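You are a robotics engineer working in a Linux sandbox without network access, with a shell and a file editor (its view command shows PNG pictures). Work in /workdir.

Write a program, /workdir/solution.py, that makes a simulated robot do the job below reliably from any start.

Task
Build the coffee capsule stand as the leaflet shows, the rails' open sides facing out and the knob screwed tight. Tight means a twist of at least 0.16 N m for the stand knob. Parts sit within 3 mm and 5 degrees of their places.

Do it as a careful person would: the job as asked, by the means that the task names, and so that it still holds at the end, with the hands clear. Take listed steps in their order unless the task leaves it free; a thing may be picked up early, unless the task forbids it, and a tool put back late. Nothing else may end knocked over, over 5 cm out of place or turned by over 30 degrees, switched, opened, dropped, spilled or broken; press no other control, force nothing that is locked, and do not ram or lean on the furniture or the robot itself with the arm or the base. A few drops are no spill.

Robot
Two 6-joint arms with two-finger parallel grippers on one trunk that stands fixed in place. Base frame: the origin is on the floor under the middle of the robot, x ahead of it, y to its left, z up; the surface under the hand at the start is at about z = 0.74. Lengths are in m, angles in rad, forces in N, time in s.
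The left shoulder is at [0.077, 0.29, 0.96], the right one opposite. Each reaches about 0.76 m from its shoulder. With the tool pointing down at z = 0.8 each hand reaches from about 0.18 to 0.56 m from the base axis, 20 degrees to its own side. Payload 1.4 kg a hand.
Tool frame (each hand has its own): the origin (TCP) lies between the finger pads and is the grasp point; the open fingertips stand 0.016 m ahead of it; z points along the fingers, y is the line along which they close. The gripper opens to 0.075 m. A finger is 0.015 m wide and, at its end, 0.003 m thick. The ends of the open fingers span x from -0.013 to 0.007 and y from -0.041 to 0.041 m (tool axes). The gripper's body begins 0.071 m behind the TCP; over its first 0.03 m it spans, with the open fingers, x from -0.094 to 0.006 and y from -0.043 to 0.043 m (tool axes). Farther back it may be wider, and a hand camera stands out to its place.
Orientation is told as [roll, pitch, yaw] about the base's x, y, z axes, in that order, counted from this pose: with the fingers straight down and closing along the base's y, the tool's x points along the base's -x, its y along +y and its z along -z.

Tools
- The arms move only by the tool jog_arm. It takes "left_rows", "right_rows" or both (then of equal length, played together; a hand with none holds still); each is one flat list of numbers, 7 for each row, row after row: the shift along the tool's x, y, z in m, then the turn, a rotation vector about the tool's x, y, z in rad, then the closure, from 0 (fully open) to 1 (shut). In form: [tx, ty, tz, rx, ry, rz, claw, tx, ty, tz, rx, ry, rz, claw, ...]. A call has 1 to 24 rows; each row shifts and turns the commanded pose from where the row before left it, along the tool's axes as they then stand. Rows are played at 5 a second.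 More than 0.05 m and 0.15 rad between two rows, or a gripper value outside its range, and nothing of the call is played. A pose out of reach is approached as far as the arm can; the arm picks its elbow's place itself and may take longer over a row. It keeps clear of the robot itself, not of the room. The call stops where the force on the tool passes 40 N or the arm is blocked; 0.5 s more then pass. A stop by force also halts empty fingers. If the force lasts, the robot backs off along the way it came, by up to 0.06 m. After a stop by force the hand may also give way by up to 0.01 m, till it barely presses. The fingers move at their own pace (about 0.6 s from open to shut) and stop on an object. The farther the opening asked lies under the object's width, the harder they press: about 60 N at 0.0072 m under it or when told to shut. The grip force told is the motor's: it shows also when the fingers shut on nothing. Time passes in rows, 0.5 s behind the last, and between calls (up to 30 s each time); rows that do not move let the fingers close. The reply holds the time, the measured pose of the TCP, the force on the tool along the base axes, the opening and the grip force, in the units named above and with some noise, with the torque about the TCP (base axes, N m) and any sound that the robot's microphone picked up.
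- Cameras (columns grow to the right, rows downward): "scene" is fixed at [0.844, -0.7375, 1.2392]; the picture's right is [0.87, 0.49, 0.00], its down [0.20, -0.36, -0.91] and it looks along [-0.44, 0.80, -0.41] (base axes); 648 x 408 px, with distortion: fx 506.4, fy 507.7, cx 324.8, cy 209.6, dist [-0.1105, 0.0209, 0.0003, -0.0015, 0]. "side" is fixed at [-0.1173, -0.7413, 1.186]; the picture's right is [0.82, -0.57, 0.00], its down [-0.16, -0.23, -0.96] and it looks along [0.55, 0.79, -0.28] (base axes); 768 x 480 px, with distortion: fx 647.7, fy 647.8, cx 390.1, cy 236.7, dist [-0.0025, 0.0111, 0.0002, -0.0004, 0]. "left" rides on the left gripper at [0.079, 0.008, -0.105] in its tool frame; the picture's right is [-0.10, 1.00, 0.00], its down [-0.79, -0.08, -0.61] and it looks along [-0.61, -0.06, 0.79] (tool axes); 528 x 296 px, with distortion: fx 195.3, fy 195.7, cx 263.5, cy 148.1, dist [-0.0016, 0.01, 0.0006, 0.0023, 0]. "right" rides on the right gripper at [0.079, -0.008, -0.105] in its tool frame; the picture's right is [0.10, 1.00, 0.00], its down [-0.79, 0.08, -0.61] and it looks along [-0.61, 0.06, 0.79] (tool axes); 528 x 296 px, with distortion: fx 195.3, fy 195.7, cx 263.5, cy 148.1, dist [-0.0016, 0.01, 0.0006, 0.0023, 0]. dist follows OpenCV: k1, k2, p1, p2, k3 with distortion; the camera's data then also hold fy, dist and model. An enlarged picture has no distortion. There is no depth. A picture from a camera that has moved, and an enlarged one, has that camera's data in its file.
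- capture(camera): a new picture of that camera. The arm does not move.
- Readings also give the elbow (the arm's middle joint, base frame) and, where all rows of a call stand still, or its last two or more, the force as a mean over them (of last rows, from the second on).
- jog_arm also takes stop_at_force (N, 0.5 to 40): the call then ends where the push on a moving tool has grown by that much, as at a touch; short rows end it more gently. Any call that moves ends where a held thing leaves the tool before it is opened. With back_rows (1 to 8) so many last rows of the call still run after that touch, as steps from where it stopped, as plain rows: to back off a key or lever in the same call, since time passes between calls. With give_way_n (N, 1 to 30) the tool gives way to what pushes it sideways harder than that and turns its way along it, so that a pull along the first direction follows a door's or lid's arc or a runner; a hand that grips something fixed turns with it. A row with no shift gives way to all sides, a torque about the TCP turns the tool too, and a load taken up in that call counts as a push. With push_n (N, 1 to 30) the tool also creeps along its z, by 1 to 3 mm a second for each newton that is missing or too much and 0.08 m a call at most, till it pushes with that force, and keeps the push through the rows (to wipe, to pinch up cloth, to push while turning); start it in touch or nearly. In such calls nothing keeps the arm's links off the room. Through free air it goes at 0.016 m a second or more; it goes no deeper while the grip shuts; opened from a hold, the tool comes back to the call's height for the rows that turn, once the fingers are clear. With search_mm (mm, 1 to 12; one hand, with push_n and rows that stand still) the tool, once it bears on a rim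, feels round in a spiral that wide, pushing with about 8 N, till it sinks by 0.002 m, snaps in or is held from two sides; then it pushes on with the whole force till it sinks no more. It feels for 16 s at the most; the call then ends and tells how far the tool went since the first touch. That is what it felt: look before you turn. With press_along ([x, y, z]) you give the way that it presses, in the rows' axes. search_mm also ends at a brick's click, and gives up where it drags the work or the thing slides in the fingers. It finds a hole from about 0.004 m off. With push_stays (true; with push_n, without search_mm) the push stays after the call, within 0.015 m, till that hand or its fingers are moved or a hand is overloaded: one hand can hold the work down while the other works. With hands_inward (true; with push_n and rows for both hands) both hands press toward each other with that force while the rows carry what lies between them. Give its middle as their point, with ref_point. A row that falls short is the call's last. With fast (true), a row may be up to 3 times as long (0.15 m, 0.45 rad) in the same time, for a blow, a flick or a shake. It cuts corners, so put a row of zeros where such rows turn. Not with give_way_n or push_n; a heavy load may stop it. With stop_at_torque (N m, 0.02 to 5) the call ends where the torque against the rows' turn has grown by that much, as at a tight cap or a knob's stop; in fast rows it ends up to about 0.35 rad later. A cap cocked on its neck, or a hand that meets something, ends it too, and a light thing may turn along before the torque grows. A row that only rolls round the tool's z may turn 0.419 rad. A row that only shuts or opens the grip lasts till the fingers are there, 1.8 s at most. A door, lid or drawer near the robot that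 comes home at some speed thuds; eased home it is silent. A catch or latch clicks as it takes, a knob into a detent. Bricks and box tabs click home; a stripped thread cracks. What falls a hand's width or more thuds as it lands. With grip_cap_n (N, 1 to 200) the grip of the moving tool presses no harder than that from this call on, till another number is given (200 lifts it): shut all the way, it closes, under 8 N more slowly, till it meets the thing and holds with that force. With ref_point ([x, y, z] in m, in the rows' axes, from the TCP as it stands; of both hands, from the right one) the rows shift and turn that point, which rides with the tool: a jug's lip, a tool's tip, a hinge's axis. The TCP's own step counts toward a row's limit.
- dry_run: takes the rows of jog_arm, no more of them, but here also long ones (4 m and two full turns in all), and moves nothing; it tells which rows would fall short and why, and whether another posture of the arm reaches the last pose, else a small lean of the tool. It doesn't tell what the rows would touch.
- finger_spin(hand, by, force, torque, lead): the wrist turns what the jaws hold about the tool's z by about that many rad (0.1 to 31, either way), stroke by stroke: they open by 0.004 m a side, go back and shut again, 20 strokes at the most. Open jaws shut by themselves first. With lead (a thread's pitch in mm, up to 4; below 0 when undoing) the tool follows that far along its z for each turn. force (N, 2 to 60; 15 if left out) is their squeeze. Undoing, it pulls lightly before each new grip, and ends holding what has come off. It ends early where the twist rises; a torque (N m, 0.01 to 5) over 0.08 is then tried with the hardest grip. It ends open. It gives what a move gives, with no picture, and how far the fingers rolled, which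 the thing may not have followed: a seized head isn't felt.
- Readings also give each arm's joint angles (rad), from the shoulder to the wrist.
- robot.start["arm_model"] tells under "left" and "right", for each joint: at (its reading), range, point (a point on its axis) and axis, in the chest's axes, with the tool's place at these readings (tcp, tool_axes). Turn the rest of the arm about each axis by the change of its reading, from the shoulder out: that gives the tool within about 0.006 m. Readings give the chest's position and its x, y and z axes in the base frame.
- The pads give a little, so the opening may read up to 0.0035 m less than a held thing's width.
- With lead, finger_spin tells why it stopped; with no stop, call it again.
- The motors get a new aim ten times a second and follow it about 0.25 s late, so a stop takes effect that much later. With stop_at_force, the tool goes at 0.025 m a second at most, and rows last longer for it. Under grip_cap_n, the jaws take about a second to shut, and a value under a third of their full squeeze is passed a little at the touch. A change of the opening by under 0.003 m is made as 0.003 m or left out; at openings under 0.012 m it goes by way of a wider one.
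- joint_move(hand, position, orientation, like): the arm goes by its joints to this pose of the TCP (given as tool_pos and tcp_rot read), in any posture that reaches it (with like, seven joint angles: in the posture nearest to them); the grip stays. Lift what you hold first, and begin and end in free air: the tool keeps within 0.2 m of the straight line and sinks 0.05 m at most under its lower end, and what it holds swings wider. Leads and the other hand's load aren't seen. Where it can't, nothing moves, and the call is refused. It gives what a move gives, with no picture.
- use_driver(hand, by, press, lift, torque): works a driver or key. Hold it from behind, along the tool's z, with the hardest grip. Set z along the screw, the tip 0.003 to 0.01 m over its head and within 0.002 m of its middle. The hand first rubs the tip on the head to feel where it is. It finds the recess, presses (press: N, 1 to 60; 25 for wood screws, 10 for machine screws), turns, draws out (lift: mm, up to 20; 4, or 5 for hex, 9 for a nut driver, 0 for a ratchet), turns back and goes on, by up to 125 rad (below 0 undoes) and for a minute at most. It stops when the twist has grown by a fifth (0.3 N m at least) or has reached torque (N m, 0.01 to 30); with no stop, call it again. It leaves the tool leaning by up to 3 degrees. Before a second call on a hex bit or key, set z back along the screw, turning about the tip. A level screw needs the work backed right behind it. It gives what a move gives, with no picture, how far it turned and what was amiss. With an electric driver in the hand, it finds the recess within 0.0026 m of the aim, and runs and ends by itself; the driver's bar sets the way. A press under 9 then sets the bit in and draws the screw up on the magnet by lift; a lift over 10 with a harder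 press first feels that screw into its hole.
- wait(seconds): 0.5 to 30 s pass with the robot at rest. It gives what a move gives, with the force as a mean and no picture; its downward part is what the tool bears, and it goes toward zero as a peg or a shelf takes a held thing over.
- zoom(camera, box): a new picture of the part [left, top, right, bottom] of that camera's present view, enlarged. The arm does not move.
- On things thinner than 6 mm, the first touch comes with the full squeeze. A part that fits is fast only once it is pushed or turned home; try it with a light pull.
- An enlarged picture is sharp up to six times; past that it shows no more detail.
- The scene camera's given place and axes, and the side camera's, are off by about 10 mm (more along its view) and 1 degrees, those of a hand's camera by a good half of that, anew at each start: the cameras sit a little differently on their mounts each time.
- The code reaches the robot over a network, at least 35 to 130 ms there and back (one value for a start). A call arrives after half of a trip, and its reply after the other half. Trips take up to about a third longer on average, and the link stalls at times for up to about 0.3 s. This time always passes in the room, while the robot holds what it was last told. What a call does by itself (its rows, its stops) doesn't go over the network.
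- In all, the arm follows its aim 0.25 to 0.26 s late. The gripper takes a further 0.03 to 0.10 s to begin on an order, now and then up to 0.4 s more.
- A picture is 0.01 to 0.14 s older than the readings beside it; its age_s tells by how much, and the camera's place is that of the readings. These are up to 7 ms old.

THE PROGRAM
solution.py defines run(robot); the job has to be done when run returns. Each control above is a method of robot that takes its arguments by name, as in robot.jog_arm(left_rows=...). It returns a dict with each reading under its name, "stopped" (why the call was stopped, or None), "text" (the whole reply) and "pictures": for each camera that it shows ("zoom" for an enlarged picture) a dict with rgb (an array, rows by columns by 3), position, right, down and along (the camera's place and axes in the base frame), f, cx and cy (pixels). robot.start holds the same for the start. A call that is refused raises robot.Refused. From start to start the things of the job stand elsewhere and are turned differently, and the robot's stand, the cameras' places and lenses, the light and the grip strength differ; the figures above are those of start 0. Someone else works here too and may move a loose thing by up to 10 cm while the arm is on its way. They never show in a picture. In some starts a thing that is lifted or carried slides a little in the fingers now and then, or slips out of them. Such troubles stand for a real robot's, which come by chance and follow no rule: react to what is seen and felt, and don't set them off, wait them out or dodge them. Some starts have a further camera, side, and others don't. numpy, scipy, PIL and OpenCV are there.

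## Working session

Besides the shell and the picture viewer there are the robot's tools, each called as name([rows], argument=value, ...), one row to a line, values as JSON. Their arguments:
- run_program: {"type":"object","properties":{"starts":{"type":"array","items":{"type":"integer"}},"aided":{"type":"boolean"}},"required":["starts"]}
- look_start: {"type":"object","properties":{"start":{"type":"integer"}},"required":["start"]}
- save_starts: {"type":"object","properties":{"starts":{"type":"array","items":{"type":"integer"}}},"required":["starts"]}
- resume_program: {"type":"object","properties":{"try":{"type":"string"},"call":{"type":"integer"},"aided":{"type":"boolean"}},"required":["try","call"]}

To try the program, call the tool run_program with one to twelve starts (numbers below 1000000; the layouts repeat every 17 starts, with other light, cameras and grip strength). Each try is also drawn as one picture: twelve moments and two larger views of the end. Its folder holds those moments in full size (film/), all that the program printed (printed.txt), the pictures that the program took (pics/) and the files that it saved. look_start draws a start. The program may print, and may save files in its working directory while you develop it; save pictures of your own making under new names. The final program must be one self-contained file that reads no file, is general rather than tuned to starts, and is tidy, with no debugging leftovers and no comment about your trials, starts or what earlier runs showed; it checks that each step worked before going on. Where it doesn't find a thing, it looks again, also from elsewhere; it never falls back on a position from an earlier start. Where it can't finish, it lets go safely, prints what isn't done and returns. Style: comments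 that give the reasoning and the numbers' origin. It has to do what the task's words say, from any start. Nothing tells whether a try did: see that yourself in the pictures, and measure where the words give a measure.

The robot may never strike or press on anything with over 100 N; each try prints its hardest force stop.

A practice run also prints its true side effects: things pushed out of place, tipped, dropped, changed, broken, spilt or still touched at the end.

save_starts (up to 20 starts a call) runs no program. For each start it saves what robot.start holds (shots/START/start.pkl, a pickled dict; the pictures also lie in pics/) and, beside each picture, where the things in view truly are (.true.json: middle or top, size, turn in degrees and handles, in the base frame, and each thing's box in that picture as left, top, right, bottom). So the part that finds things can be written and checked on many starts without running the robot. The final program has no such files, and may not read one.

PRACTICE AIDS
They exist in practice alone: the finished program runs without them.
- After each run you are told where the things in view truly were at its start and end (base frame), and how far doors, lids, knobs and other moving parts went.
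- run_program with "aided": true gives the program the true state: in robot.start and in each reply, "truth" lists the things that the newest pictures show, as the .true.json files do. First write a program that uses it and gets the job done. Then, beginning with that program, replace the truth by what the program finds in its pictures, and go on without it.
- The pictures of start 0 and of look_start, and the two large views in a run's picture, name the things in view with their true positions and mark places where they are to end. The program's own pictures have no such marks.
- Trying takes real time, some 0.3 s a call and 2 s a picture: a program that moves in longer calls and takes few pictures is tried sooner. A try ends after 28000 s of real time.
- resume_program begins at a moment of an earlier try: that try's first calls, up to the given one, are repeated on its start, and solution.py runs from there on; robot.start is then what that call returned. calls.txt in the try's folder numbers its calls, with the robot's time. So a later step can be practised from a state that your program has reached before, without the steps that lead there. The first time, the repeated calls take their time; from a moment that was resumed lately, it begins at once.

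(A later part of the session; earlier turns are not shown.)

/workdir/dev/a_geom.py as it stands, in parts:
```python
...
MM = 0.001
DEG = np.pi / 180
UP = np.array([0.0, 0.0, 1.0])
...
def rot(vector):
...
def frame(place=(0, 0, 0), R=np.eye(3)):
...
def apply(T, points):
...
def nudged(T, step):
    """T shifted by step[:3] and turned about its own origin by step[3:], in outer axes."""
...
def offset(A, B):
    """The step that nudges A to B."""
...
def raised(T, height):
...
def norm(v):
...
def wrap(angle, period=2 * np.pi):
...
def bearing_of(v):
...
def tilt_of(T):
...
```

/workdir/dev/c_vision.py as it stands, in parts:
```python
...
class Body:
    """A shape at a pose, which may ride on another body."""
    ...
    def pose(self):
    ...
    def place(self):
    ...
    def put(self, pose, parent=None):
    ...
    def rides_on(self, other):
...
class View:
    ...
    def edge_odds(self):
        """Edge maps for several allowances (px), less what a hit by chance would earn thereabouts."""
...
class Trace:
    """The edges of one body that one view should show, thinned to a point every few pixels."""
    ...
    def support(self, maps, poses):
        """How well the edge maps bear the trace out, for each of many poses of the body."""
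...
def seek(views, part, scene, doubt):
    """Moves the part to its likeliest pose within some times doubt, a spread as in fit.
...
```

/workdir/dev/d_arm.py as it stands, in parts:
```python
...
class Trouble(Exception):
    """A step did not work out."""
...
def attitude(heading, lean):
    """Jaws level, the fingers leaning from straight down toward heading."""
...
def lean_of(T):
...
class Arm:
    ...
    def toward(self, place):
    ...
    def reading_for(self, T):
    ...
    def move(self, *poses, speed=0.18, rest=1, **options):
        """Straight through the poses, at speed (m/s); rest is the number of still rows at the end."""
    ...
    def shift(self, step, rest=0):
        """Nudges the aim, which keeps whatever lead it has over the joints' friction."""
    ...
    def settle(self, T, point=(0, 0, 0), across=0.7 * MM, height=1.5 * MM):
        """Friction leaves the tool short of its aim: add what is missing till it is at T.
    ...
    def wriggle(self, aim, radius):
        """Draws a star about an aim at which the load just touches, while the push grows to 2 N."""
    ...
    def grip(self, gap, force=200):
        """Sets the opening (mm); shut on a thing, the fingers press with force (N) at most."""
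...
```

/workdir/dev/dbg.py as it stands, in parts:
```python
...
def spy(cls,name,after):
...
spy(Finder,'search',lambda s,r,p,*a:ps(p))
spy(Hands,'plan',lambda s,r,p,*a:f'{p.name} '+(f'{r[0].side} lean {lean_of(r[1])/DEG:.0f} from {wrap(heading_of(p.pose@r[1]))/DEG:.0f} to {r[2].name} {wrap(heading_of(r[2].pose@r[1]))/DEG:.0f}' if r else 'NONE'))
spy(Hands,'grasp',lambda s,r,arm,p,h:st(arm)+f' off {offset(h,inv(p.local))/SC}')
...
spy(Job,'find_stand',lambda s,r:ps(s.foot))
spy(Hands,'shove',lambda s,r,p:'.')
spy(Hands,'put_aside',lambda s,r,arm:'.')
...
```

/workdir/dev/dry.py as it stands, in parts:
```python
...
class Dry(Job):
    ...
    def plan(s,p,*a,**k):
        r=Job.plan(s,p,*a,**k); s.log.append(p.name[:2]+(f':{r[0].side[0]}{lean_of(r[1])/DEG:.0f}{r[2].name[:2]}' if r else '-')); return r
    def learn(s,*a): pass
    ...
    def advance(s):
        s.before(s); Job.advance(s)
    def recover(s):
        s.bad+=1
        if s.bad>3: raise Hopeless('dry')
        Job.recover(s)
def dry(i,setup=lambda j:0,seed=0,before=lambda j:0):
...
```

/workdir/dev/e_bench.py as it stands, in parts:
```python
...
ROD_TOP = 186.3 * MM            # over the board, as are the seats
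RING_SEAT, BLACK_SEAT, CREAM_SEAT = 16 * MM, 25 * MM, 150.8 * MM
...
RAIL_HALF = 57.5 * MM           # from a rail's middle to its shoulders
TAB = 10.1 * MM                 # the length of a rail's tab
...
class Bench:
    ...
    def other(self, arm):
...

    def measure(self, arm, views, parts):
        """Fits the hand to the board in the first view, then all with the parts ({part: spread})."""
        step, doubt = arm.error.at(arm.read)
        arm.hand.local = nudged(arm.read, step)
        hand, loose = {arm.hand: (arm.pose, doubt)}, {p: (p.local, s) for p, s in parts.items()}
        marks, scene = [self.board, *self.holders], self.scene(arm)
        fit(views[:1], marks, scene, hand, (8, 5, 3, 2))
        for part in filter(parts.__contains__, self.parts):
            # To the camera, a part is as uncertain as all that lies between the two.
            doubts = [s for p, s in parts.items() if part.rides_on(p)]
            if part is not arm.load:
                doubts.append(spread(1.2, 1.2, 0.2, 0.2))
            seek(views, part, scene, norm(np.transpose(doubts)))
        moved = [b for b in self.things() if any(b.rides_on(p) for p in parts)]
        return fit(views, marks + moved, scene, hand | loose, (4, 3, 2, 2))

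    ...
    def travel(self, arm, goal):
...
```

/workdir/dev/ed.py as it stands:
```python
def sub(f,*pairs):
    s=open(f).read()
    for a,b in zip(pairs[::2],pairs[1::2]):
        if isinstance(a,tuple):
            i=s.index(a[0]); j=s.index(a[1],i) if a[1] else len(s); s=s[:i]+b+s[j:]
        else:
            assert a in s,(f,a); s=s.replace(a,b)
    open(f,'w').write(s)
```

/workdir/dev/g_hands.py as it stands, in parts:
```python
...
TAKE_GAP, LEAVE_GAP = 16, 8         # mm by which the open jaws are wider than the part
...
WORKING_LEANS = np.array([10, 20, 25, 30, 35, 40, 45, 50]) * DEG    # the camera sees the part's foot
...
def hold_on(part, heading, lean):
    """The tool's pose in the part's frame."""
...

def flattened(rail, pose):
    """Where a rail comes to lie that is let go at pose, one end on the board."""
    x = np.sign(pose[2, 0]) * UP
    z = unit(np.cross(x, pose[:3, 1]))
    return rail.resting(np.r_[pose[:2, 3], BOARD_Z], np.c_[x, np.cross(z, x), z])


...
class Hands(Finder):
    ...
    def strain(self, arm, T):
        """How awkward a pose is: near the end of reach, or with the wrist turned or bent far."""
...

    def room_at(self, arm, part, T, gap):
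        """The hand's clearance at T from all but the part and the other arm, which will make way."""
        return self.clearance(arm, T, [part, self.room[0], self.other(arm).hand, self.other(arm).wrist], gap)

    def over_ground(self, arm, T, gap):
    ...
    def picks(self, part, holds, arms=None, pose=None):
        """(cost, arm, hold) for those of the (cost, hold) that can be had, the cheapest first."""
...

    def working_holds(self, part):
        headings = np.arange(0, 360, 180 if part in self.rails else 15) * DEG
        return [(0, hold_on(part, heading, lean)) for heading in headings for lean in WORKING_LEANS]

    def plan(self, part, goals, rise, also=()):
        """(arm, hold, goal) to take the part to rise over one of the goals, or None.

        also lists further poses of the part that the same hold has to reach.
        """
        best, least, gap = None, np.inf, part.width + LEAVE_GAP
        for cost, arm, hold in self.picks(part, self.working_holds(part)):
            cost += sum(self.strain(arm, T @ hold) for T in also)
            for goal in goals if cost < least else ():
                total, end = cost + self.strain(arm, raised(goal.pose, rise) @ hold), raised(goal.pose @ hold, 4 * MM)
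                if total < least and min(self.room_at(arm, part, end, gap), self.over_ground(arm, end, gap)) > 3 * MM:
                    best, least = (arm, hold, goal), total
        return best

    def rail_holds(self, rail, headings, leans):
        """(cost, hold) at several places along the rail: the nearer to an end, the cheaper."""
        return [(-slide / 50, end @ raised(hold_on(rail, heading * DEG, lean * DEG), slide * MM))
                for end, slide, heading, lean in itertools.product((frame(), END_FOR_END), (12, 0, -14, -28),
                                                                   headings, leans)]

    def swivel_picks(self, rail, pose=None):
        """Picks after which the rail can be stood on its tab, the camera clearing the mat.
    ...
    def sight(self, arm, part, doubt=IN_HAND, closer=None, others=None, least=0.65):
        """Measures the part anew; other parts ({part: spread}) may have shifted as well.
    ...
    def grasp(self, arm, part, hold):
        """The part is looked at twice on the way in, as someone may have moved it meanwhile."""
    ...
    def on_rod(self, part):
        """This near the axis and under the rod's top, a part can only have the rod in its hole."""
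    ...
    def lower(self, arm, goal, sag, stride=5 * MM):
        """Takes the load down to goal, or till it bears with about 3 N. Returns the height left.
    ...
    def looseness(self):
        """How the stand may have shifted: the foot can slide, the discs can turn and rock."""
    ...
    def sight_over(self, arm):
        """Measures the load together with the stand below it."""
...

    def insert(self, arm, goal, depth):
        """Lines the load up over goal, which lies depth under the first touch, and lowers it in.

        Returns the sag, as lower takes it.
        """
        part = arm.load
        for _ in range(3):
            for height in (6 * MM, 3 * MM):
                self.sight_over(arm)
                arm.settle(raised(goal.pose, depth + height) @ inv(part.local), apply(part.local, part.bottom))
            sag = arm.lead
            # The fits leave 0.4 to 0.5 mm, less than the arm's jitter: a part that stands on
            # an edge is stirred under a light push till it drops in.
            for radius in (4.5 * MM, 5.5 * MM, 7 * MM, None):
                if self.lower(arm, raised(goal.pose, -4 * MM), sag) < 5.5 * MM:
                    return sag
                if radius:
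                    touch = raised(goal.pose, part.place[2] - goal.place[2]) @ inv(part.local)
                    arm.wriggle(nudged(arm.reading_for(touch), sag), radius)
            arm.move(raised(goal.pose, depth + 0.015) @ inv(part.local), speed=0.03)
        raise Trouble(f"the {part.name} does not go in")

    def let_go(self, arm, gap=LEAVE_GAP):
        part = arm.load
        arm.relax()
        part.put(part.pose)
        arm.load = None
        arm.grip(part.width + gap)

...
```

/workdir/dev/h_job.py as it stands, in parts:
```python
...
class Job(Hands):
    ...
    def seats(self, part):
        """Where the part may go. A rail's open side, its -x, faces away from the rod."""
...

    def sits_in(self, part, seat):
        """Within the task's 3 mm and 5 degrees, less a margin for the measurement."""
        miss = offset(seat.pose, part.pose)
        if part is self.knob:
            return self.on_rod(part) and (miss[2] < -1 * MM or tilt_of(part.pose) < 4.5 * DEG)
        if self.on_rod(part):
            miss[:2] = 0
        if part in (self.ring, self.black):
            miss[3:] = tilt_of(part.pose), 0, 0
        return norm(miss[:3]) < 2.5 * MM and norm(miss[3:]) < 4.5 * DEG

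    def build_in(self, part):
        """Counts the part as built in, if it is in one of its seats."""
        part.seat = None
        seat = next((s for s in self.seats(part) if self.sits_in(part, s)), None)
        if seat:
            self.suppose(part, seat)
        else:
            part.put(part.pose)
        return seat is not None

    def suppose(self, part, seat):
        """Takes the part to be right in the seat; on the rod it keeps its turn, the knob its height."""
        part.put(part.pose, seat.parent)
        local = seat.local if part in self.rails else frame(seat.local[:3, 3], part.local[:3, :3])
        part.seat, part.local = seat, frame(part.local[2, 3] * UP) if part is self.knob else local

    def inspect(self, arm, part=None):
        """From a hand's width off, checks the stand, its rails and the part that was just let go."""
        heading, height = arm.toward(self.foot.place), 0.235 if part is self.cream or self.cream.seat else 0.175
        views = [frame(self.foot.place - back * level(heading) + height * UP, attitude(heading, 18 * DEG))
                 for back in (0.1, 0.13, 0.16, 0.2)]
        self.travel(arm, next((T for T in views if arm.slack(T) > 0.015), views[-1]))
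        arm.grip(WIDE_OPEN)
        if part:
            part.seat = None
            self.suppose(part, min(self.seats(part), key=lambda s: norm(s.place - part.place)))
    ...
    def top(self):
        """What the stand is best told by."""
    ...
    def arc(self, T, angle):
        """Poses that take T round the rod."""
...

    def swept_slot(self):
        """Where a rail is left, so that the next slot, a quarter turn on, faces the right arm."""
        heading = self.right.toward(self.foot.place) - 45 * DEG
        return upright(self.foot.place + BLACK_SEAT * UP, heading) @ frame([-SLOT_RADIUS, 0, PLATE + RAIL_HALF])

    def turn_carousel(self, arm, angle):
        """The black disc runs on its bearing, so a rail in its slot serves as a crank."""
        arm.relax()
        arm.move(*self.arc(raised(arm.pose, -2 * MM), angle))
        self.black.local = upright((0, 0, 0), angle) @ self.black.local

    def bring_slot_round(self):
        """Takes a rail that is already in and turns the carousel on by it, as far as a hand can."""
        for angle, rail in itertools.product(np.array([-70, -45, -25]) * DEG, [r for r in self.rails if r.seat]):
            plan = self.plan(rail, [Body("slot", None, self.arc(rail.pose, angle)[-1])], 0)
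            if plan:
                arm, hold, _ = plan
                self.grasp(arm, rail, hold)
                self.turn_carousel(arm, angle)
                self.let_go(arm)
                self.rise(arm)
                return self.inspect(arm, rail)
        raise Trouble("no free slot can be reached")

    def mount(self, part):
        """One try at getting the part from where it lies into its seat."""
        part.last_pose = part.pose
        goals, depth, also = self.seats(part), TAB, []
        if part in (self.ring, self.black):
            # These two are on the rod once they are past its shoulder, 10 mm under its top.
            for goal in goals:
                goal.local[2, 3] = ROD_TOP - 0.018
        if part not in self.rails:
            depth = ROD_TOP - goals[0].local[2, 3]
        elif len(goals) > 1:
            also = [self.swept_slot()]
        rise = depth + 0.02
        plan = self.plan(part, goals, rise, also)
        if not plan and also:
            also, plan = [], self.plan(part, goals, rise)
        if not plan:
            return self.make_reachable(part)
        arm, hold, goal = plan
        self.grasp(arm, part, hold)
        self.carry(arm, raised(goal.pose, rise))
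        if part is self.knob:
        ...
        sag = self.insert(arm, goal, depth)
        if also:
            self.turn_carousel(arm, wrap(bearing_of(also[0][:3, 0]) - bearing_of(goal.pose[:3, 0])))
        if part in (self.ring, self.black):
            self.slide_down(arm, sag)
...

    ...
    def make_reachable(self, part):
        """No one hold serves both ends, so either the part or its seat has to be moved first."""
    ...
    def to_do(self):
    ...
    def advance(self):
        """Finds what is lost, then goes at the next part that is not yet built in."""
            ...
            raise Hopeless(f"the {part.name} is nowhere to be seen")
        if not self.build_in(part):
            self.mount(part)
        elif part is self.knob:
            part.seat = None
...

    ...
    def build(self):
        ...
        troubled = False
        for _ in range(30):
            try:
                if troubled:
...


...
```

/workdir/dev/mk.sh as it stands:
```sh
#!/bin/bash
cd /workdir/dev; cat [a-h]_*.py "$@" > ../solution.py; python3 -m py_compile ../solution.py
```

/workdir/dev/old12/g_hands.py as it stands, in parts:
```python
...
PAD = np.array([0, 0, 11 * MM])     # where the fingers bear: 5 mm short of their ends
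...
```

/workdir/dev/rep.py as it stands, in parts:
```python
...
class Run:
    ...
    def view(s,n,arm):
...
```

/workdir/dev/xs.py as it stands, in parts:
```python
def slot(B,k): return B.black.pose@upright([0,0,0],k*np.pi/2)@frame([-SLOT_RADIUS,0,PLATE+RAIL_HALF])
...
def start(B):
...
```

View /workdir/v/a.png

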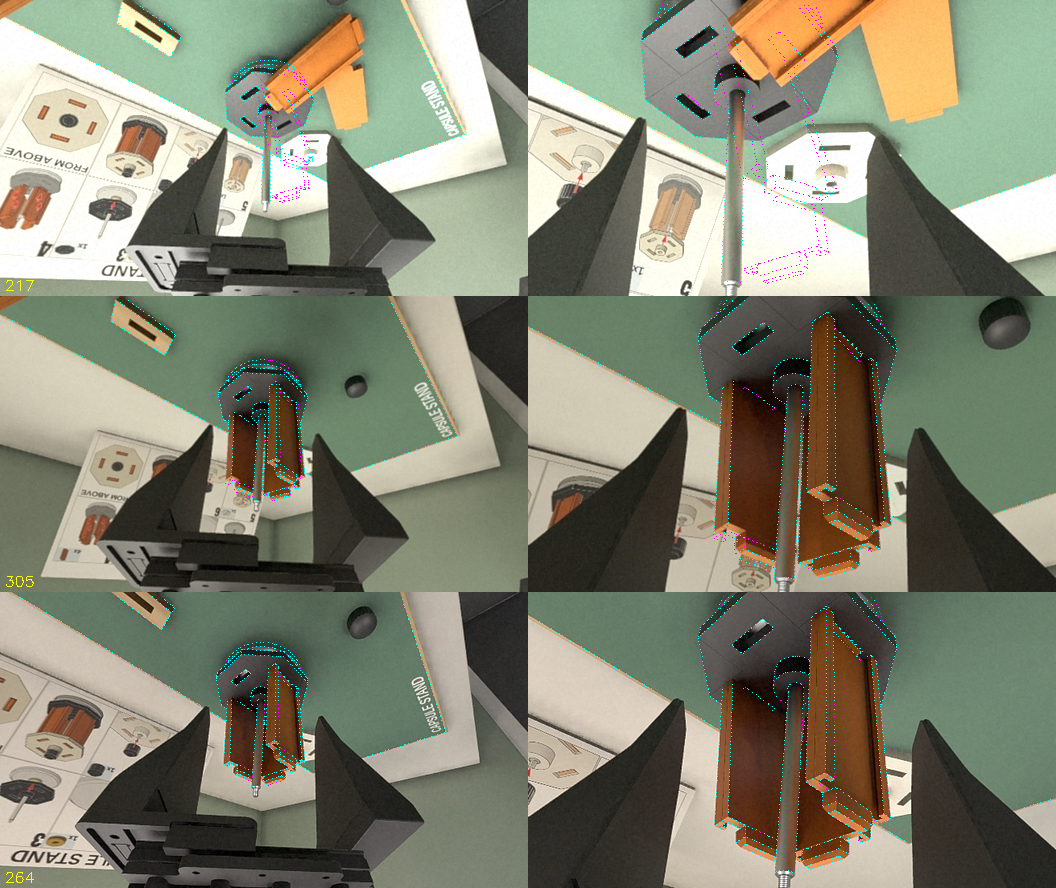

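```bash
cd /workdir; grep -h "sits rail False" runs/01[1-5]*/log.txt | cut -c1-100 | head; awk -F'[][]' '$2>=170 && $2<=208' runs/016_start34/log.txt | sed 's/  */ /g' | cut -c1-150; grep -c "" runs/01[23]*/log.txt | head -0; for d in runs/01[23]*; do echo -n "$(grep -c 'inspect rail' $d/log.txt) "; done; echo; ls runs/016_start34/d | awk '$1>"0180" && $1<"0216"' | tr '\n' ' '; python3 -c "
import cv2,numpy as np,glob
f=[x for x in sorted(glob.glob('runs/016_start34/d/01[89]*.png'))][-2:]
cv2.imwrite('v/a.png',np.vstack([cv2.imread(x) for x in f]))"
```

```text
 [170] look r 1.0/0.1 board:100 rail:93(0.3/1.5)
[174] grasp r lead [ 1.9 -0.6 -2. ] gap 51.9 off [ 1.1 -1.8 0.3 0.2 0. -0.5] 
 [177] look r 0.6/0.1 board:100 *rail:94(2.2/1.3)
 [180] look r 1.8/0.5 board:100 foot:88(0.5/0.0) black:100(0.0/0.4) rail:95 *rail:91(26.2/10.9)
 [190] look r 0.6/0.2 board:100 foot:80(0.3/0.0) black:100(0.0/2.3) rail:97 *rail:96(10.1/9.1)
[197] lower 10.6 r lead [ 2.1 -1.4 -5.4] gap 51.5 
[199] lower 12.7 r lead [-2.9 -4.4 -5.4] gap 51.5 
[202] lower 11.2 r lead [ 2.1 -1.4 -6.3] gap 51.5 
[206] lower -3.0 r lead [1.7 3.2 4.7] gap 51.3 
[208] turn_carousel -90 r lead [2.6 3. 5.6] gap 51.3 
0 4 0 0 0 0 0 0 2 2 2 2 0 0 
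0180.png 0190.png 0215.png 
```

View /workdir/v/a.png

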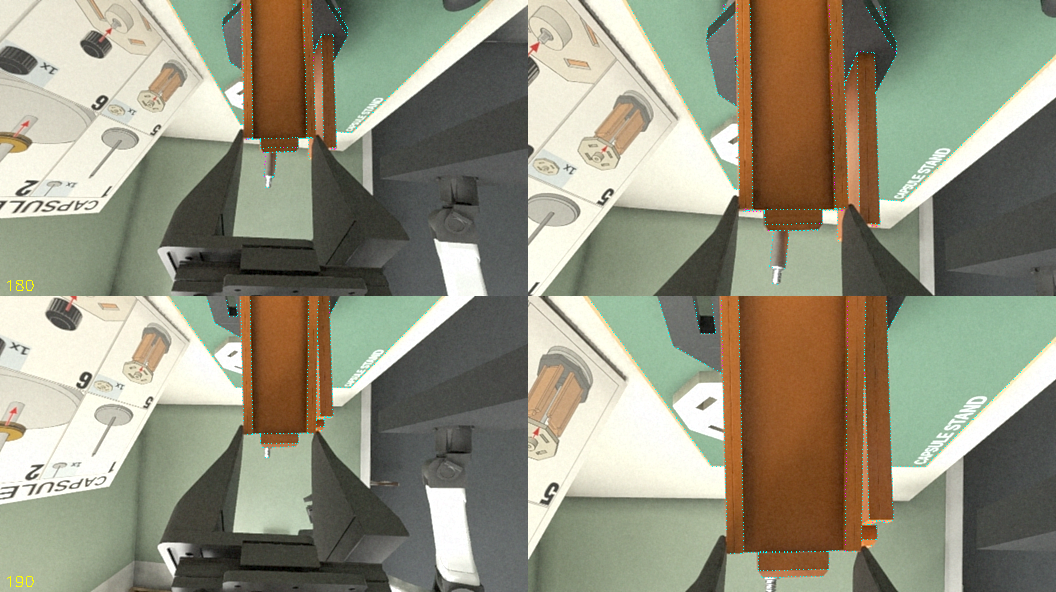

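```bash
cd /workdir/dev; python3 - <<'E'
from ed import sub
sub('e_bench.py','''            seek(views, part, scene, norm(np.transpose(doubts)))
''','''            if part in self.rails and part.seat:
                self.try_leans(views[-1], part, scene)
            seek(views, part, scene, norm(np.transpose(doubts)))
''','''    def measure(self, arm, views, parts):''','''    def try_leans(self, view, rail, scene):
        """Its slot lets a rail tip toward the rod by up to 9 degrees; past 3.5 it stays tipped."""
        poses = np.array([rail.seat.pose @ frame(-RAIL_HALF * UP, rot([0, lean, 0])) @ frame(RAIL_HALF * UP)
                          for lean in np.arange(0, 10, 0.5) * DEG])
        rail.put(poses[Trace(view, rail, scene).support(view.edge_odds[3], poses).argmax()], rail.parent)

    def measure(self, arm, views, parts):''',
'''        hand, loose = {arm.hand: (arm.pose, doubt)}, {p: (p.local, s) for p, s in parts.items()}
''','''        hand, loose = {arm.hand: (arm.pose, doubt)}, {}
''','''                self.try_leans(views[-1], part, scene)
''','''                self.try_leans(views[-1], part, scene)
            loose[part] = part.local, parts[part]
''')
sub('g_hands.py',('    def working_holds(','    def rail_holds('),'''    def working_holds(self, part):
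        """(cost, hold). A rail is better held deep, so that it may slide a little."""
        if part in self.rails:
            return [(cost, raised(hold_on(part, heading, lean), -deeper))
                    for heading in (0, np.pi) for lean in WORKING_LEANS for cost, deeper in ((0.6, 0), (0, 14 * MM))]
        return [(0, hold_on(part, heading, lean)) for heading in np.arange(0, 360, 15) * DEG for lean in WORKING_LEANS]

    def plan(self, part, goals, rise, onward=lambda goal: []):
        """(arm, hold, goal) to take the part to rise over one of the goals, or None.

        onward gives the further poses of the part that the same hold has to reach from a goal.
        """
        best, least, gap = None, np.inf, part.width + LEAVE_GAP
        for cost, arm, hold in self.picks(part, self.working_holds(part)):
            for goal in goals if cost < least else ():
                end, later = raised(goal.pose @ hold, 4 * MM), [T @ hold for T in onward(goal)]
                total = cost + sum(self.strain(arm, T) for T in [raised(goal.pose, rise) @ hold, *later[-1:]])
                room = min(self.room_at(arm, part, end, gap), self.over_ground(arm, end, gap)) if total < least else 0
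                if room > 3 * MM and total + 3 * MM / room < least:
                    turning = [p for p in self.parts if p.rides_on(self.foot)]
                    if all(self.room_at(arm, part, T, gap, turning) > 6 * MM for T in later):
                        best, least = (arm, hold, goal), total + 3 * MM / room
        return best

''',
'''    def room_at(self, arm, part, T, gap):''','''    def room_at(self, arm, part, T, gap, ignore=()):''',
'''self.other(arm).hand, self.other(arm).wrist], gap)''','''self.other(arm).hand, self.other(arm).wrist, *ignore], gap)''',
('    def insert(','    def let_go('),'''    def line_up(self, arm, goal, depth):
        """Brings the load to 3 mm over the first touch. If it has shifted in the fingers it may be
        touching already, so it is lifted clear and looked at afresh.
        """
        part, steady = arm.load, 0
        for _ in range(6):
            before = apply(part.local, part.bottom)
            self.sight_over(arm)
            bottom = apply(part.local, part.bottom)
            if goal.parent is self.black and not firmly_held(part):
                raise Trouble("the rail has slid too far in the fingers")
            if norm(bottom - before) > 4 * MM:
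                steady = 0
                self.rise(arm, goal.place[2] + depth + 0.012 - part.place[2])
                arm.move(raised(goal.pose, depth + 0.012) @ inv(part.local), speed=0.05)
            else:
                steady += 1
                arm.settle(raised(goal.pose, depth + 6 * MM / steady) @ inv(part.local), bottom)
                if steady == 2:
                    return
        raise Trouble(f"the {part.name} keeps shifting in the fingers")

    def insert(self, arm, goal, depth):
        """Lines the load up over goal, which lies depth under the first touch, and lowers it in.

        Returns the sag, as lower takes it.
        """
        part = arm.load
        for _ in range(3):
            self.line_up(arm, goal, depth)
            sag = arm.lead
            # The fits leave 0.4 to 0.5 mm, less than the arm's jitter: a part that stands on
            # an edge is stirred under a light push till it drops in.
            for radius in (4.5 * MM, 6 * MM, None):
                if self.lower(arm, raised(goal.pose, -4 * MM), sag) < 5.5 * MM:
                    # The hand would get as far down if the load gave way in the fingers.
                    self.sight_over(arm)
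                    if norm(apply(part.pose, part.bottom) - apply(goal.pose, part.bottom)) < 5 * MM:
                        return sag
                    break
                if radius:
                    touch = raised(goal.pose, part.place[2] - goal.place[2]) @ inv(part.local)
                    arm.wriggle(nudged(arm.reading_for(touch), sag), radius)
            self.rise(arm, goal.place[2] + depth + 0.015 - part.place[2])
        raise Trouble(f"the {part.name} does not go in")

''','''def flattened(''','''def firmly_held(rail):
    """The pads are wholly on its sides, or it would pivot at a touch; and its tab is in view."""
    x, _, z = apply(inv(rail.local), PAD) / MM
    return -7 < x < 4 and z < 51 and 0 < lean_of(inv(rail.local)) < 58 * DEG


def flattened(''')
sub('h_job.py',('    def sits_in(','    def build_in('),'''    def sits_in(self, part, seat):
        """Within the task's 3 mm and 5 degrees, less a margin for the measurement.

        A rail may still lean in its slot, till the cream disc is due.
        """
        miss = offset(seat.pose, part.pose)
        if part is self.knob:
            return self.on_rod(part) and (miss[2] < -1 * MM or tilt_of(part.pose) < 4.5 * DEG)
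        if part in self.rails and not self.cream.seat:
            shoulders = -RAIL_HALF * UP
            return norm(apply(part.pose, shoulders) - apply(seat.pose, shoulders)) < 3.5 * MM and norm(miss[3:]) < 12 * DEG
        if self.on_rod(part):
            miss[:2] = 0
        if part in (self.ring, self.black):
            miss[3:] = tilt_of(part.pose), 0, 0
        return norm(miss[:3]) < 2.5 * MM and norm(miss[3:]) < 4.5 * DEG

''',('    def suppose(','    def inspect('),'''    def suppose(self, part, seat):
        """Takes the part to be right in the seat, but for the play that it has there."""
        part.put(part.pose, seat.parent)
        part.seat = seat
        if part is self.knob:
            part.local = frame(part.local[2, 3] * UP)
        elif part not in self.rails:
            part.local = frame(seat.local[:3, 3], part.local[:3, :3])
        elif not self.leans(part):
            part.local = seat.local

    def leans(self, rail):
        return abs(rail.pose[:3, 2] @ rail.seat.pose[:3, 0]) > 2 * DEG

''',('    def swept_slot(','    def turn_carousel('),'''    def sweep(self, slot):
        """How far to turn a rail in that slot, so that the next slot, a quarter turn on, faces the right arm."""
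        return wrap(self.right.toward(self.foot.place) - 45 * DEG - bearing_of(slot.pose[:3, 0]))

''',
('''        goals, depth, also = self.seats''','''        arm, hold, goal = plan
        self.grasp(arm, part, hold)
        self.carry'''),'''        goals, depth = self.seats(part), TAB
        if part in (self.ring, self.black):
            # These two are on the rod once they are past its shoulder, 10 mm under its top.
            for goal in goals:
                goal.local[2, 3] = ROD_TOP - 0.018
        if part not in self.rails:
            depth = ROD_TOP - goals[0].local[2, 3]
        rise = depth + 0.02
        sweeping = (part in self.rails and len(goals) > 1
                    and self.plan(part, goals, rise, lambda slot: self.arc(slot.pose, self.sweep(slot))))
        plan = sweeping or self.plan(part, goals, rise)
        if not plan:
            return self.make_reachable(part)
''','''        if also:
            self.turn_carousel(arm, wrap(bearing_of(also[0][:3, 0]) - bearing_of(goal.pose[:3, 0])))
''','''        if sweeping:
            self.turn_carousel(arm, self.sweep(goal))
''',
'''            plan = self.plan(rail, [Body("slot", None, self.arc(rail.pose, angle)[-1])], 0)
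''','''            plan = self.plan(rail, [rail], 0, lambda start: self.arc(start.pose, angle))
''',
'''    def mount(self, part):''','''    def stand_up(self, rail):
        """The fingers go down astride the rod and open against the tabs of two opposite rails."""
        options = []
        for arm, side, askew, lean in itertools.product(self.arms, (-90, 90), (-15, 0, 15), range(25, 56, 5)):
            R = attitude(bearing_of(rail.pose[:3, 0]) + (side + askew) * DEG, lean * DEG)
            T = frame(self.foot.place + (CREAM_SEAT + 6 * MM) * UP - R @ PAD, R)
            options.append((self.strain(arm, raised(T, 0.05)) + abs(askew) / 15, arm, T))
        cost, arm, T = min(options, key=lambda option: option[0])
        if cost == np.inf:
            return self.bring_slot_round()
        arm.grip(18)        # 4 mm off the rod, and as much off a leaning rail
        self.travel(arm, raised(T, 0.05))
        for height in (0.04, 0.018):
            loose = self.looseness()
            self.sight(arm, self.foot, loose[self.foot], others=loose, least=0.3)
            arm.settle(raised(T, height), across=1 * MM, height=3 * MM)
            arm.shift(-0.02 * UP)
        arm.settle(T, across=1.5 * MM)
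        arm.grip(63)        # the backs of the fingers end 1 mm short of upright rails
        self.rise(arm, 0.05)
        self.inspect(arm)

    def mount(self, part):''',
'''        if not self.build_in(part):
            self.mount(part)
''','''        leaning = [rail for rail in self.rails if part is self.cream and self.leans(rail)]
        if leaning:
            self.stand_up(leaning[0])
        elif not self.build_in(part):
            self.mount(part)
''','for _ in range(30):\n            try:','for _ in range(45):\n            try:')
sub('dbg.py',"spy(Hands,'shove'","spy(Job,'stand_up',lambda s,r,p:'.')\nspy(Hands,'shove'","lean {lean_of(r[1])/DEG:.0f} from","lean {lean_of(r[1])/DEG:.0f} z {apply(r[1],PAD)[2]/MM:.0f} from")
sub('dry.py',"{r[2].name[:2]}' if r","{r[2].name[:2]}'+'D'*(p.name=='rail' and bool(r[1][2,3]<.037)) if r","        s.before(s); Job.advance(s)","""        s.before(s)
        if s.to_do()[0] is s.cream and not hasattr(s,'su'):
            s.su=1
            for r in s.rails[:2]: s.stand_up(r); s.log.append('up'+s.busy.side[0])
        Job.advance(s)""")
E
(python3 dry.py 0 1 2 3 4 5 6 7 8 > /tmp/a.txt 2>&1 & python3 dry.py 9 10 11 12 13 14 15 16 > /tmp/b.txt 2>&1; wait); cat /tmp/a.txt /tmp/b.txt | sed 's/move<rise<start_thread<start_thread//;s/  */ /g' | cut -c1-170
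```

```text
0 ok 250 11s slack 3 be:r35se bl:l40se ra:r40slDx4 upr upl cr:l40se kn:l35se
1 ok 249 10s slack 12 be:r35se bl:r40se ra:r25slD ra:r40slD ra:r30sl ra:r40slD upr upl cr:l40se kn:l40se
2 ok 252 12s slack 2 move<leave_knob<screw<mount be:l35se bl:r45se ra:r40slDx3 ra:r45slD upr upl cr:l45se kn:r40se
3 ok 251 11s slack 21 be:r35se bl:r45se ra:r35slD ra:r40slDx3 upr upl cr:l40se kn:r50se
4 ok 249 11s slack 19 be:r35se bl:r40se ra:r35slD ra:r40slDx3 uprx2 cr:l45se kn:r35se
5 ok 267 12s slack 21 be- Gl-15 put25 be:r35se bl:l35se ra:r35slD ra:r40slDx3 upr upl cr:l40se kn:r40se
6 ok 250 11s slack 23 be:r35se bl:r40se ra:r35slD ra:r40slDx3 uprx2 cr:l45se kn:r40se
7 ok 252 11s slack 4 be:l35se bl:l40se ra:r35slD ra:r40slDx3 upr upl cr:l40se kn:r40se
8 ok 252 10s slack 4 be:r35se bl:l45se ra:r40slDx4 upr upl cr:l50se kn:r40se
9 ok 266 12s slack 21 be- Gl-15 put25 be:r35se bl:l40se ra:r40slDx4 upr upl cr:l40se kn:r40se
10 ok 252 9s slack -6 move<leave_knob<start_thread<start_thread be:r35se bl:l35se ra:r25slD ra:r40slD ra:r30sl ra:r40slD upr upl cr:l35se kn:r45se
11 ok 249 14s slack 8 be:l35se bl:l35se ra:l40slD ra:r50slDx3 upr upl cr:l40se kn:l40se
12 ok 250 11s slack 3 be:l35se bl:l35se ra:r35slD ra:r40slDx3 upr upl cr:l40se kn:l35se
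13 ok 250 14s slack 20 be:l35se bl:l35se ra:l40slD ra:r50slDx3 upr upl cr:l40se kn:l40se
14 ok 250 11s slack 27 be:r35se bl:r40se ra:r35slD ra:r40slDx3 upr upl cr:l45se kn:r35se
15 ok 250 11s slack 19 be:l35se bl:l35se ra:r35slD ra:r40slDx3 upr upl cr:l40se kn:l45se
16 ok 251 12s slack 20 be:r35se bl:r40se ra:r40slDx4 upr upl cr:r40se kn:r40se
```

```bash
cd /workdir/dev; python3 - <<'E'
from ed import sub
sub('g_hands.py','''                    if norm(apply(part.pose, part.bottom) - apply(goal.pose, part.bottom)) < 5 * MM:
''','''                    miss = apply(part.pose, part.bottom) - apply(goal.pose, part.bottom)
                    if max(norm(miss[:2]), miss[2]) < 4 * MM:
''')
E
./mk.sh dbg.py
```

```text
(no output)
```

run_program(starts=[34,39,45,50])

```text
start 34: the program ran to its end; ended at 1176 s after 970 calls; force stops 0; side effects: none; picture: runs/017_start34/film.png
truly, at the start (base frame, m): thrust bearing middle [0.356, 0.107, 0.756], turned -151.0 degrees; black stand disc middle [0.329, 0.349, 0.764], turned 13.0 degrees; capsule rail middle [0.478, -0.17, 0.821], turned -90.0 degrees; capsule rail middle [0.478, -0.27, 0.821], turned -90.0 degrees; capsule rail middle [0.378, -0.17, 0.821], turned -90.0 degrees; capsule rail middle [0.378, -0.27, 0.821], turned -90.0 degrees; cream stand disc middle [0.51, 0.168, 0.764], turned 46.0 degrees; stand knob middle [0.31, -0.046, 0.763], turned -175.0 degrees; capsule stand foot middle [0.46, 0.0, 0.845], turned -90.0 degrees; green work board middle [0.43, 0.0, 0.752], turned -90.0 degrees; capsule stand leaflet middle [0.73, -0.064, 0.873], turned -85.0 degrees
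truly, at the end (base frame, m): thrust bearing middle [0.461, 0.001, 0.772], turned -150.0 degrees; black stand disc middle [0.461, 0.001, 0.789], turned -75.0 degrees; capsule rail middle [0.472, -0.039, 0.845], turned 15.0 degrees; capsule rail middle [0.501, 0.012, 0.845], turned 104.0 degrees; capsule rail middle [0.421, -0.01, 0.845], turned -76.0 degrees; capsule rail middle [0.45, 0.041, 0.845], turned -166.0 degrees; cream stand disc middle [0.461, 0.001, 0.915], turned 15.0 degrees; stand knob middle [0.461, 0.0, 0.94], turned -142.0 degrees; letter box door of flat 8 middle [0.292, -0.596, 1.007], turned to 0.0 degrees (shut 0.0, open 88.0); letter flap of flat 8 middle [0.292, -0.596, 1.04], turned to -0.0 degrees (shut 0.0, open 80.0); letter box door of flat 6 middle [0.292, -0.596, 1.132], turned to 0.0 degrees (shut 0.0, open 88.0); letter box lock of flat 8 middle [0.192, -0.61, 0.99], turned to 0.0 degrees (shut 0.0, open 90.0); letter flap of flat 6 middle [0.292, -0.596, 1.165], turned to -0.0 degrees (shut 0.0, open 80.0); letter box lock of flat 7 middle [0.462, -0.61, 0.99], turned to 0.0 degrees (shut 0.0, open 90.0); letter box lock of flat 6 middle [0.192, -0.61, 1.115], turned to 0.0 degrees (shut 0.0, open 90.0); letter box lock of flat 5 middle [0.462, -0.61, 1.115], turned to 0.0 degrees (shut 0.0, open 90.0)
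truly, parts that move: letter box door of flat 8 turns from 0 (shut) to 88 (open) degrees: 0 at the start, 0 to 0 on the way, 0 at the end; letter flap of flat 8 turns from 0 (shut) to 80 (open) degrees: -0 at the start, -0 to -0 on the way, -0 at the end; letter box door of flat 6 turns from 0 (shut) to 88 (open) degrees: 0 at the start, 0 to 0 on the way, 0 at the end; letter box lock of flat 8 turns from 0 (shut) to 90 (open) degrees: 0 at the start, 0 to 0 on the way, 0 at the end; letter flap of flat 6 turns from 0 (shut) to 80 (open) degrees: -0 at the start, -0 to -0 on the way, -0 at the end; letter box lock of flat 6 turns from 0 (shut) to 90 (open) degrees: 0 at the start, 0 to 0 on the way, 0 at the end; letter box lock of flat 7 turns from 0 (shut) to 90 (open) degrees: 0 at the start, 0 to 0 on the way, 0 at the end; letter box lock of flat 5 turns from 0 (shut) to 90 (open) degrees: 0 at the start, 0 to 0 on the way, 0 at the end

start 39: the program ran to its end; ended at 1459 s after 1072 calls; force stops 0; side effects: none; picture: runs/017_start39/film.png
truly, at the start (base frame, m): thrust bearing middle [0.265, 0.11, 0.754], turned 53.0 degrees; black stand disc middle [0.355, 0.326, 0.764], turned -123.0 degrees; capsule rail middle [0.478, -0.17, 0.821], turned -90.0 degrees; capsule rail middle [0.478, -0.27, 0.821], turned -90.0 degrees; capsule rail middle [0.378, -0.17, 0.821], turned -90.0 degrees; capsule rail middle [0.378, -0.27, 0.821], turned -90.0 degrees; cream stand disc middle [0.563, 0.188, 0.764], turned -116.0 degrees; stand knob middle [0.351, 0.084, 0.763], turned -80.0 degrees; letter box door of flat 8 middle [0.292, -0.596, 1.007], turned to 0.0 degrees (shut 0.0, open 88.0); letter flap of flat 8 middle [0.292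, -0.596, 1.04], turned to -0.0 degrees (shut 0.0, open 80.0); letter box lock of flat 8 middle [0.192, -0.61, 0.99], turned to 0.0 degrees (shut 0.0, open 90.0); letter box door of flat 7 middle [0.562, -0.596, 1.007], turned to 0.0 degrees (shut 0.0, open 88.0); green work board middle [0.43, 0.0, 0.752], turned -90.0 degrees; capsule stand foot middle [0.46, 0.0, 0.845], turned -90.0 degrees; letter box door of flat 5 middle [0.562, -0.596, 1.132], turned to 0.0 degrees (shut 0.0, open 88.0); letter box door of flat 3 middle [0.562, -0.596, 1.257], turned to 0.0 degrees (shut 0.0, open 88.0)
truly, at the end (base frame, m): thrust bearing middle [0.46, 0.001, 0.772], turned -115.0 degrees; black stand disc middle [0.46, 0.001, 0.789], turned 103.0 degrees; capsule rail middle [0.469, -0.039, 0.845], turned 13.0 degrees; capsule rail middle [0.45, 0.042, 0.845], turned -167.0 degrees; capsule rail middle [0.419, -0.009, 0.845], turned -78.0 degrees; capsule rail middle [0.5, 0.011, 0.845], turned 104.0 degrees; cream stand disc middle [0.46, 0.001, 0.915], turned -166.0 degrees; stand knob middle [0.46, 0.001, 0.94], turned -88.0 degrees; letter box door of flat 8 middle [0.292, -0.596, 1.007], turned to 0.0 degrees (shut 0.0, open 88.0); letter flap of flat 8 middle [0.292, -0.596, 1.04], turned to -0.0 degrees (shut 0.0, open 80.0); letter box door of flat 6 middle [0.292, -0.596, 1.132], turned to 0.0 degrees (shut 0.0, open 88.0); letter box lock of flat 7 middle [0.462, -0.61, 0.99], turned to 0.0 degrees (shut 0.0, open 90.0); letter box door of flat 7 middle [0.562, -0.596, 1.007], turned to 0.0 degrees (shut 0.0, open 88.0); letter flap of flat 7 middle [0.562, -0.596, 1.04], turned to -0.0 degrees (shut 0.0, open 80.0); letter box door of flat 5 middle [0.562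, -0.596, 1.132], turned to 0.0 degrees (shut 0.0, open 88.0); letter box door of flat 3 middle [0.562, -0.596, 1.257], turned to 0.0 degrees (shut 0.0, open 88.0)
truly, parts that move: letter box door of flat 8 turns from 0 (shut) to 88 (open) degrees: 0 at the start, 0 to 0 on the way, 0 at the end; letter flap of flat 8 turns from 0 (shut) to 80 (open) degrees: -0 at the start, -0 to -0 on the way, -0 at the end; letter box lock of flat 8 turns from 0 (shut) to 90 (open) degrees: 0 at the start, 0 to 0 on the way, 0 at the end; letter box door of flat 7 turns from 0 (shut) to 88 (open) degrees: 0 at the start, 0 to 0 on the way, 0 at the end; letter box door of flat 5 turns from 0 (shut) to 88 (open) degrees: 0 at the start, 0 to 0 on the way, 0 at the end; letter box door of flat 3 turns from 0 (shut) to 88 (open) degrees: 0 at the start, 0 to 0 on the way, 0 at the end; letter box lock of flat 7 turns from 0 (shut) to 90 (open) degrees: 0 at the start, 0 to 0 on the way, 0 at the end; letter flap of flat 7 turns from 0 (shut) to 80 (open) degrees: -0 at the start, -0 to -0 on the way, -0 at the end

start 45: the program ran to its end; ended at 815 s after 670 calls; force stops 0; side effects: none; picture: runs/017_start45/film.png
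truly, at the start (base frame, m): thrust bearing middle [0.336, 0.022, 0.756], turned -114.0 degrees; black stand disc middle [0.366, 0.359, 0.764], turned 165.0 degrees; capsule rail middle [0.528, -0.07, 0.821], turned -90.0 degrees; capsule rail middle [0.528, -0.17, 0.821], turned -90.0 degrees; capsule rail middle [0.428, -0.07, 0.821], turned -90.0 degrees; capsule rail middle [0.428, -0.17, 0.821], turned -90.0 degrees; cream stand disc middle [0.583, 0.29, 0.764], turned -153.0 degrees; stand knob middle [0.366, 0.115, 0.763], turned -45.0 degrees; capsule stand foot middle [0.51, 0.1, 0.845], turned -90.0 degrees; green work board middle [0.48, 0.1, 0.752], turned -90.0 degrees; letter box door of flat 8 middle [0.342, -0.496, 1.007], turned to 0.0 degrees (shut 0.0, open 88.0); letter flap of flat 8 middle [0.342, -0.496, 1.04], turned to -0.0 degrees (shut 0.0, open 80.0); letter box lock of flat 8 middle [0.242, -0.51, 0.99], turned to 0.0 degrees (shut 0.0, open 90.0); letter box door of flat 6 middle [0.342, -0.496, 1.132], turned to 0.0 degrees (shut 0.0, open 88.0)
truly, at the end (base frame, m): thrust bearing middle [0.51, 0.1, 0.772], turned -91.0 degrees; black stand disc middle [0.509, 0.1, 0.789], turned -4.0 degrees; capsule rail middle [0.512, 0.142, 0.845], turned 175.0 degrees; capsule rail middle [0.507, 0.059, 0.845], turned -4.0 degrees; capsule rail middle [0.551, 0.097, 0.845], turned 87.0 degrees; capsule rail middle [0.468, 0.102, 0.845], turned -95.0 degrees; cream stand disc middle [0.509, 0.1, 0.915], turned 177.0 degrees; stand knob middle [0.51, 0.1, 0.94], turned -24.0 degrees; letter box door of flat 8 middle [0.342, -0.496, 1.007], turned to 0.0 degrees (shut 0.0, open 88.0); letter flap of flat 8 middle [0.342, -0.496, 1.04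], turned to -0.0 degrees (shut 0.0, open 80.0); letter box door of flat 6 middle [0.342, -0.496, 1.132], turned to 0.0 degrees (shut 0.0, open 88.0); letter box lock of flat 6 middle [0.242, -0.51, 1.115], turned to 0.0 degrees (shut 0.0, open 90.0); letter flap of flat 6 middle [0.342, -0.496, 1.165], turned to -0.0 degrees (shut 0.0, open 80.0); letter box lock of flat 7 middle [0.512, -0.51, 0.99], turned to 0.0 degrees (shut 0.0, open 90.0); letter box lock of flat 5 middle [0.512, -0.51, 1.115], turned to 0.0 degrees (shut 0.0, open 90.0); letter box door of flat 7 middle [0.612, -0.496, 1.007], turned to 0.0 degrees (shut 0.0, open 88.0)
truly, parts that move: letter box door of flat 8 turns from 0 (shut) to 88 (open) degrees: 0 at the start, 0 to 0 on the way, 0 at the end; letter flap of flat 8 turns from 0 (shut) to 80 (open) degrees: -0 at the start, -0 to -0 on the way, -0 at the end; letter box lock of flat 8 turns from 0 (shut) to 90 (open) degrees: 0 at the start, 0 to 0 on the way, 0 at the end; letter box door of flat 6 turns from 0 (shut) to 88 (open) degrees: 0 at the start, 0 to 0 on the way, 0 at the end; letter box lock of flat 6 turns from 0 (shut) to 90 (open) degrees: 0 at the start, 0 to 0 on the way, 0 at the end; letter flap of flat 6 turns from 0 (shut) to 80 (open) degrees: -0 at the start, -0 to -0 on the way, -0 at the end; letter box lock of flat 7 turns from 0 (shut) to 90 (open) degrees: 0 at the start, 0 to 0 on the way, 0 at the end; letter box lock of flat 5 turns from 0 (shut) to 90 (open) degrees: 0 at the start, 0 to 0 on the way, 0 at the end

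start 50: the program ran to its end; ended at 837 s after 695 calls; force stops 0; side effects: none; picture: runs/017_start50/film.png
truly, at the start (base frame, m): thrust bearing middle [0.483, -0.167, 0.756], turned 165.0 degrees; black stand disc middle [0.347, 0.203, 0.764], turned 88.0 degrees; capsule rail middle [0.528, -0.22, 0.821], turned -90.0 degrees; capsule rail middle [0.528, -0.32, 0.821], turned -90.0 degrees; capsule rail middle [0.428, -0.22, 0.821], turned -90.0 degrees; capsule rail middle [0.428, -0.32, 0.821], turned -90.0 degrees; cream stand disc middle [0.348, 0.031, 0.764], turned 8.0 degrees; stand knob middle [0.399, -0.127, 0.763], turned -141.0 degrees; green work board middle [0.48, -0.05, 0.752], turned -90.0 degrees; capsule stand foot middle [0.51, -0.05, 0.845], turned -90.0 degrees; letter box door of flat 8 middle [0.342, -0.646, 1.007], turned to 0.0 degrees (shut 0.0, open 88.0); letter flap of flat 8 middle [0.342, -0.646, 1.04], turned to -0.0 degrees (shut 0.0, open 80.0); letter box lock of flat 8 middle [0.242, -0.66, 0.99], turned to 0.0 degrees (shut 0.0, open 90.0); letter box door of flat 6 middle [0.342, -0.646, 1.132], turned to 0.0 degrees (shut 0.0, open 88.0); letter flap of flat 6 middle [0.342, -0.646, 1.165], turned to -0.0 degrees (shut 0.0, open 80.0); letter box lock of flat 7 middle [0.512, -0.66, 0.99], turned to 0.0 degrees (shut 0.0, open 90.0)
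truly, at the end (base frame, m): thrust bearing middle [0.51, -0.05, 0.772], turned -113.0 degrees; black stand disc middle [0.51, -0.049, 0.789], turned 164.0 degrees; capsule rail middle [0.522, -0.009, 0.845], turned 163.0 degrees; capsule rail middle [0.499, -0.089, 0.845], turned -16.0 degrees; capsule rail middle [0.55, -0.061, 0.845], turned 73.0 degrees; capsule rail middle [0.47, -0.038, 0.845], turned -108.0 degrees; cream stand disc middle [0.51, -0.049, 0.915], turned -16.0 degrees; stand knob middle [0.51, -0.049, 0.94], turned -108.0 degrees; letter box door of flat 8 middle [0.342, -0.646, 1.007], turned to 0.0 degrees (shut 0.0, open 88.0); letter flap of flat 8 middle [0.342, -0.646, 1.04], turned to -0.0 degrees (shut 0.0, open 80.0); letter box lock of flat 8 middle [0.242, -0.66, 0.99], turned to 0.0 degrees (shut 0.0, open 90.0); letter box door of flat 6 middle [0.342, -0.646, 1.132], turned to 0.0 degrees (shut 0.0, open 88.0); letter box lock of flat 6 middle [0.242, -0.66, 1.115], turned to 0.0 degrees (shut 0.0, open 90.0); letter flap of flat 6 middle [0.342, -0.646, 1.165], turned to -0.0 degrees (shut 0.0, open 80.0); letter box lock of flat 7 middle [0.512, -0.66, 0.99], turned to 0.0 degrees (shut 0.0, open 90.0); letter box door of flat 7 middle [0.612, -0.646, 1.007], turned to 0.0 degrees (shut 0.0, open 88.0)
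truly, parts that move: letter box door of flat 8 turns from 0 (shut) to 88 (open) degrees: 0 at the start, 0 to 0 on the way, 0 at the end; letter flap of flat 8 turns from 0 (shut) to 80 (open) degrees: -0 at the start, -0 to -0 on the way, -0 at the end; letter box lock of flat 8 turns from 0 (shut) to 90 (open) degrees: 0 at the start, 0 to 0 on the way, 0 at the end; letter box door of flat 6 turns from 0 (shut) to 88 (open) degrees: 0 at the start, 0 to 0 on the way, 0 at the end; letter flap of flat 6 turns from 0 (shut) to 80 (open) degrees: -0 at the start, -0 to -0 on the way, -0 at the end; letter box lock of flat 7 turns from 0 (shut) to 90 (open) degrees: 0 at the start, 0 to 0 on the way, 0 at the end; letter box lock of flat 6 turns from 0 (shut) to 90 (open) degrees: 0 at the start, 0 to 0 on the way, 0 at the end; letter box door of flat 7 turns from 0 (shut) to 88 (open) degrees: 0 at the start, 0 to 0 on the way, 0 at the end
```

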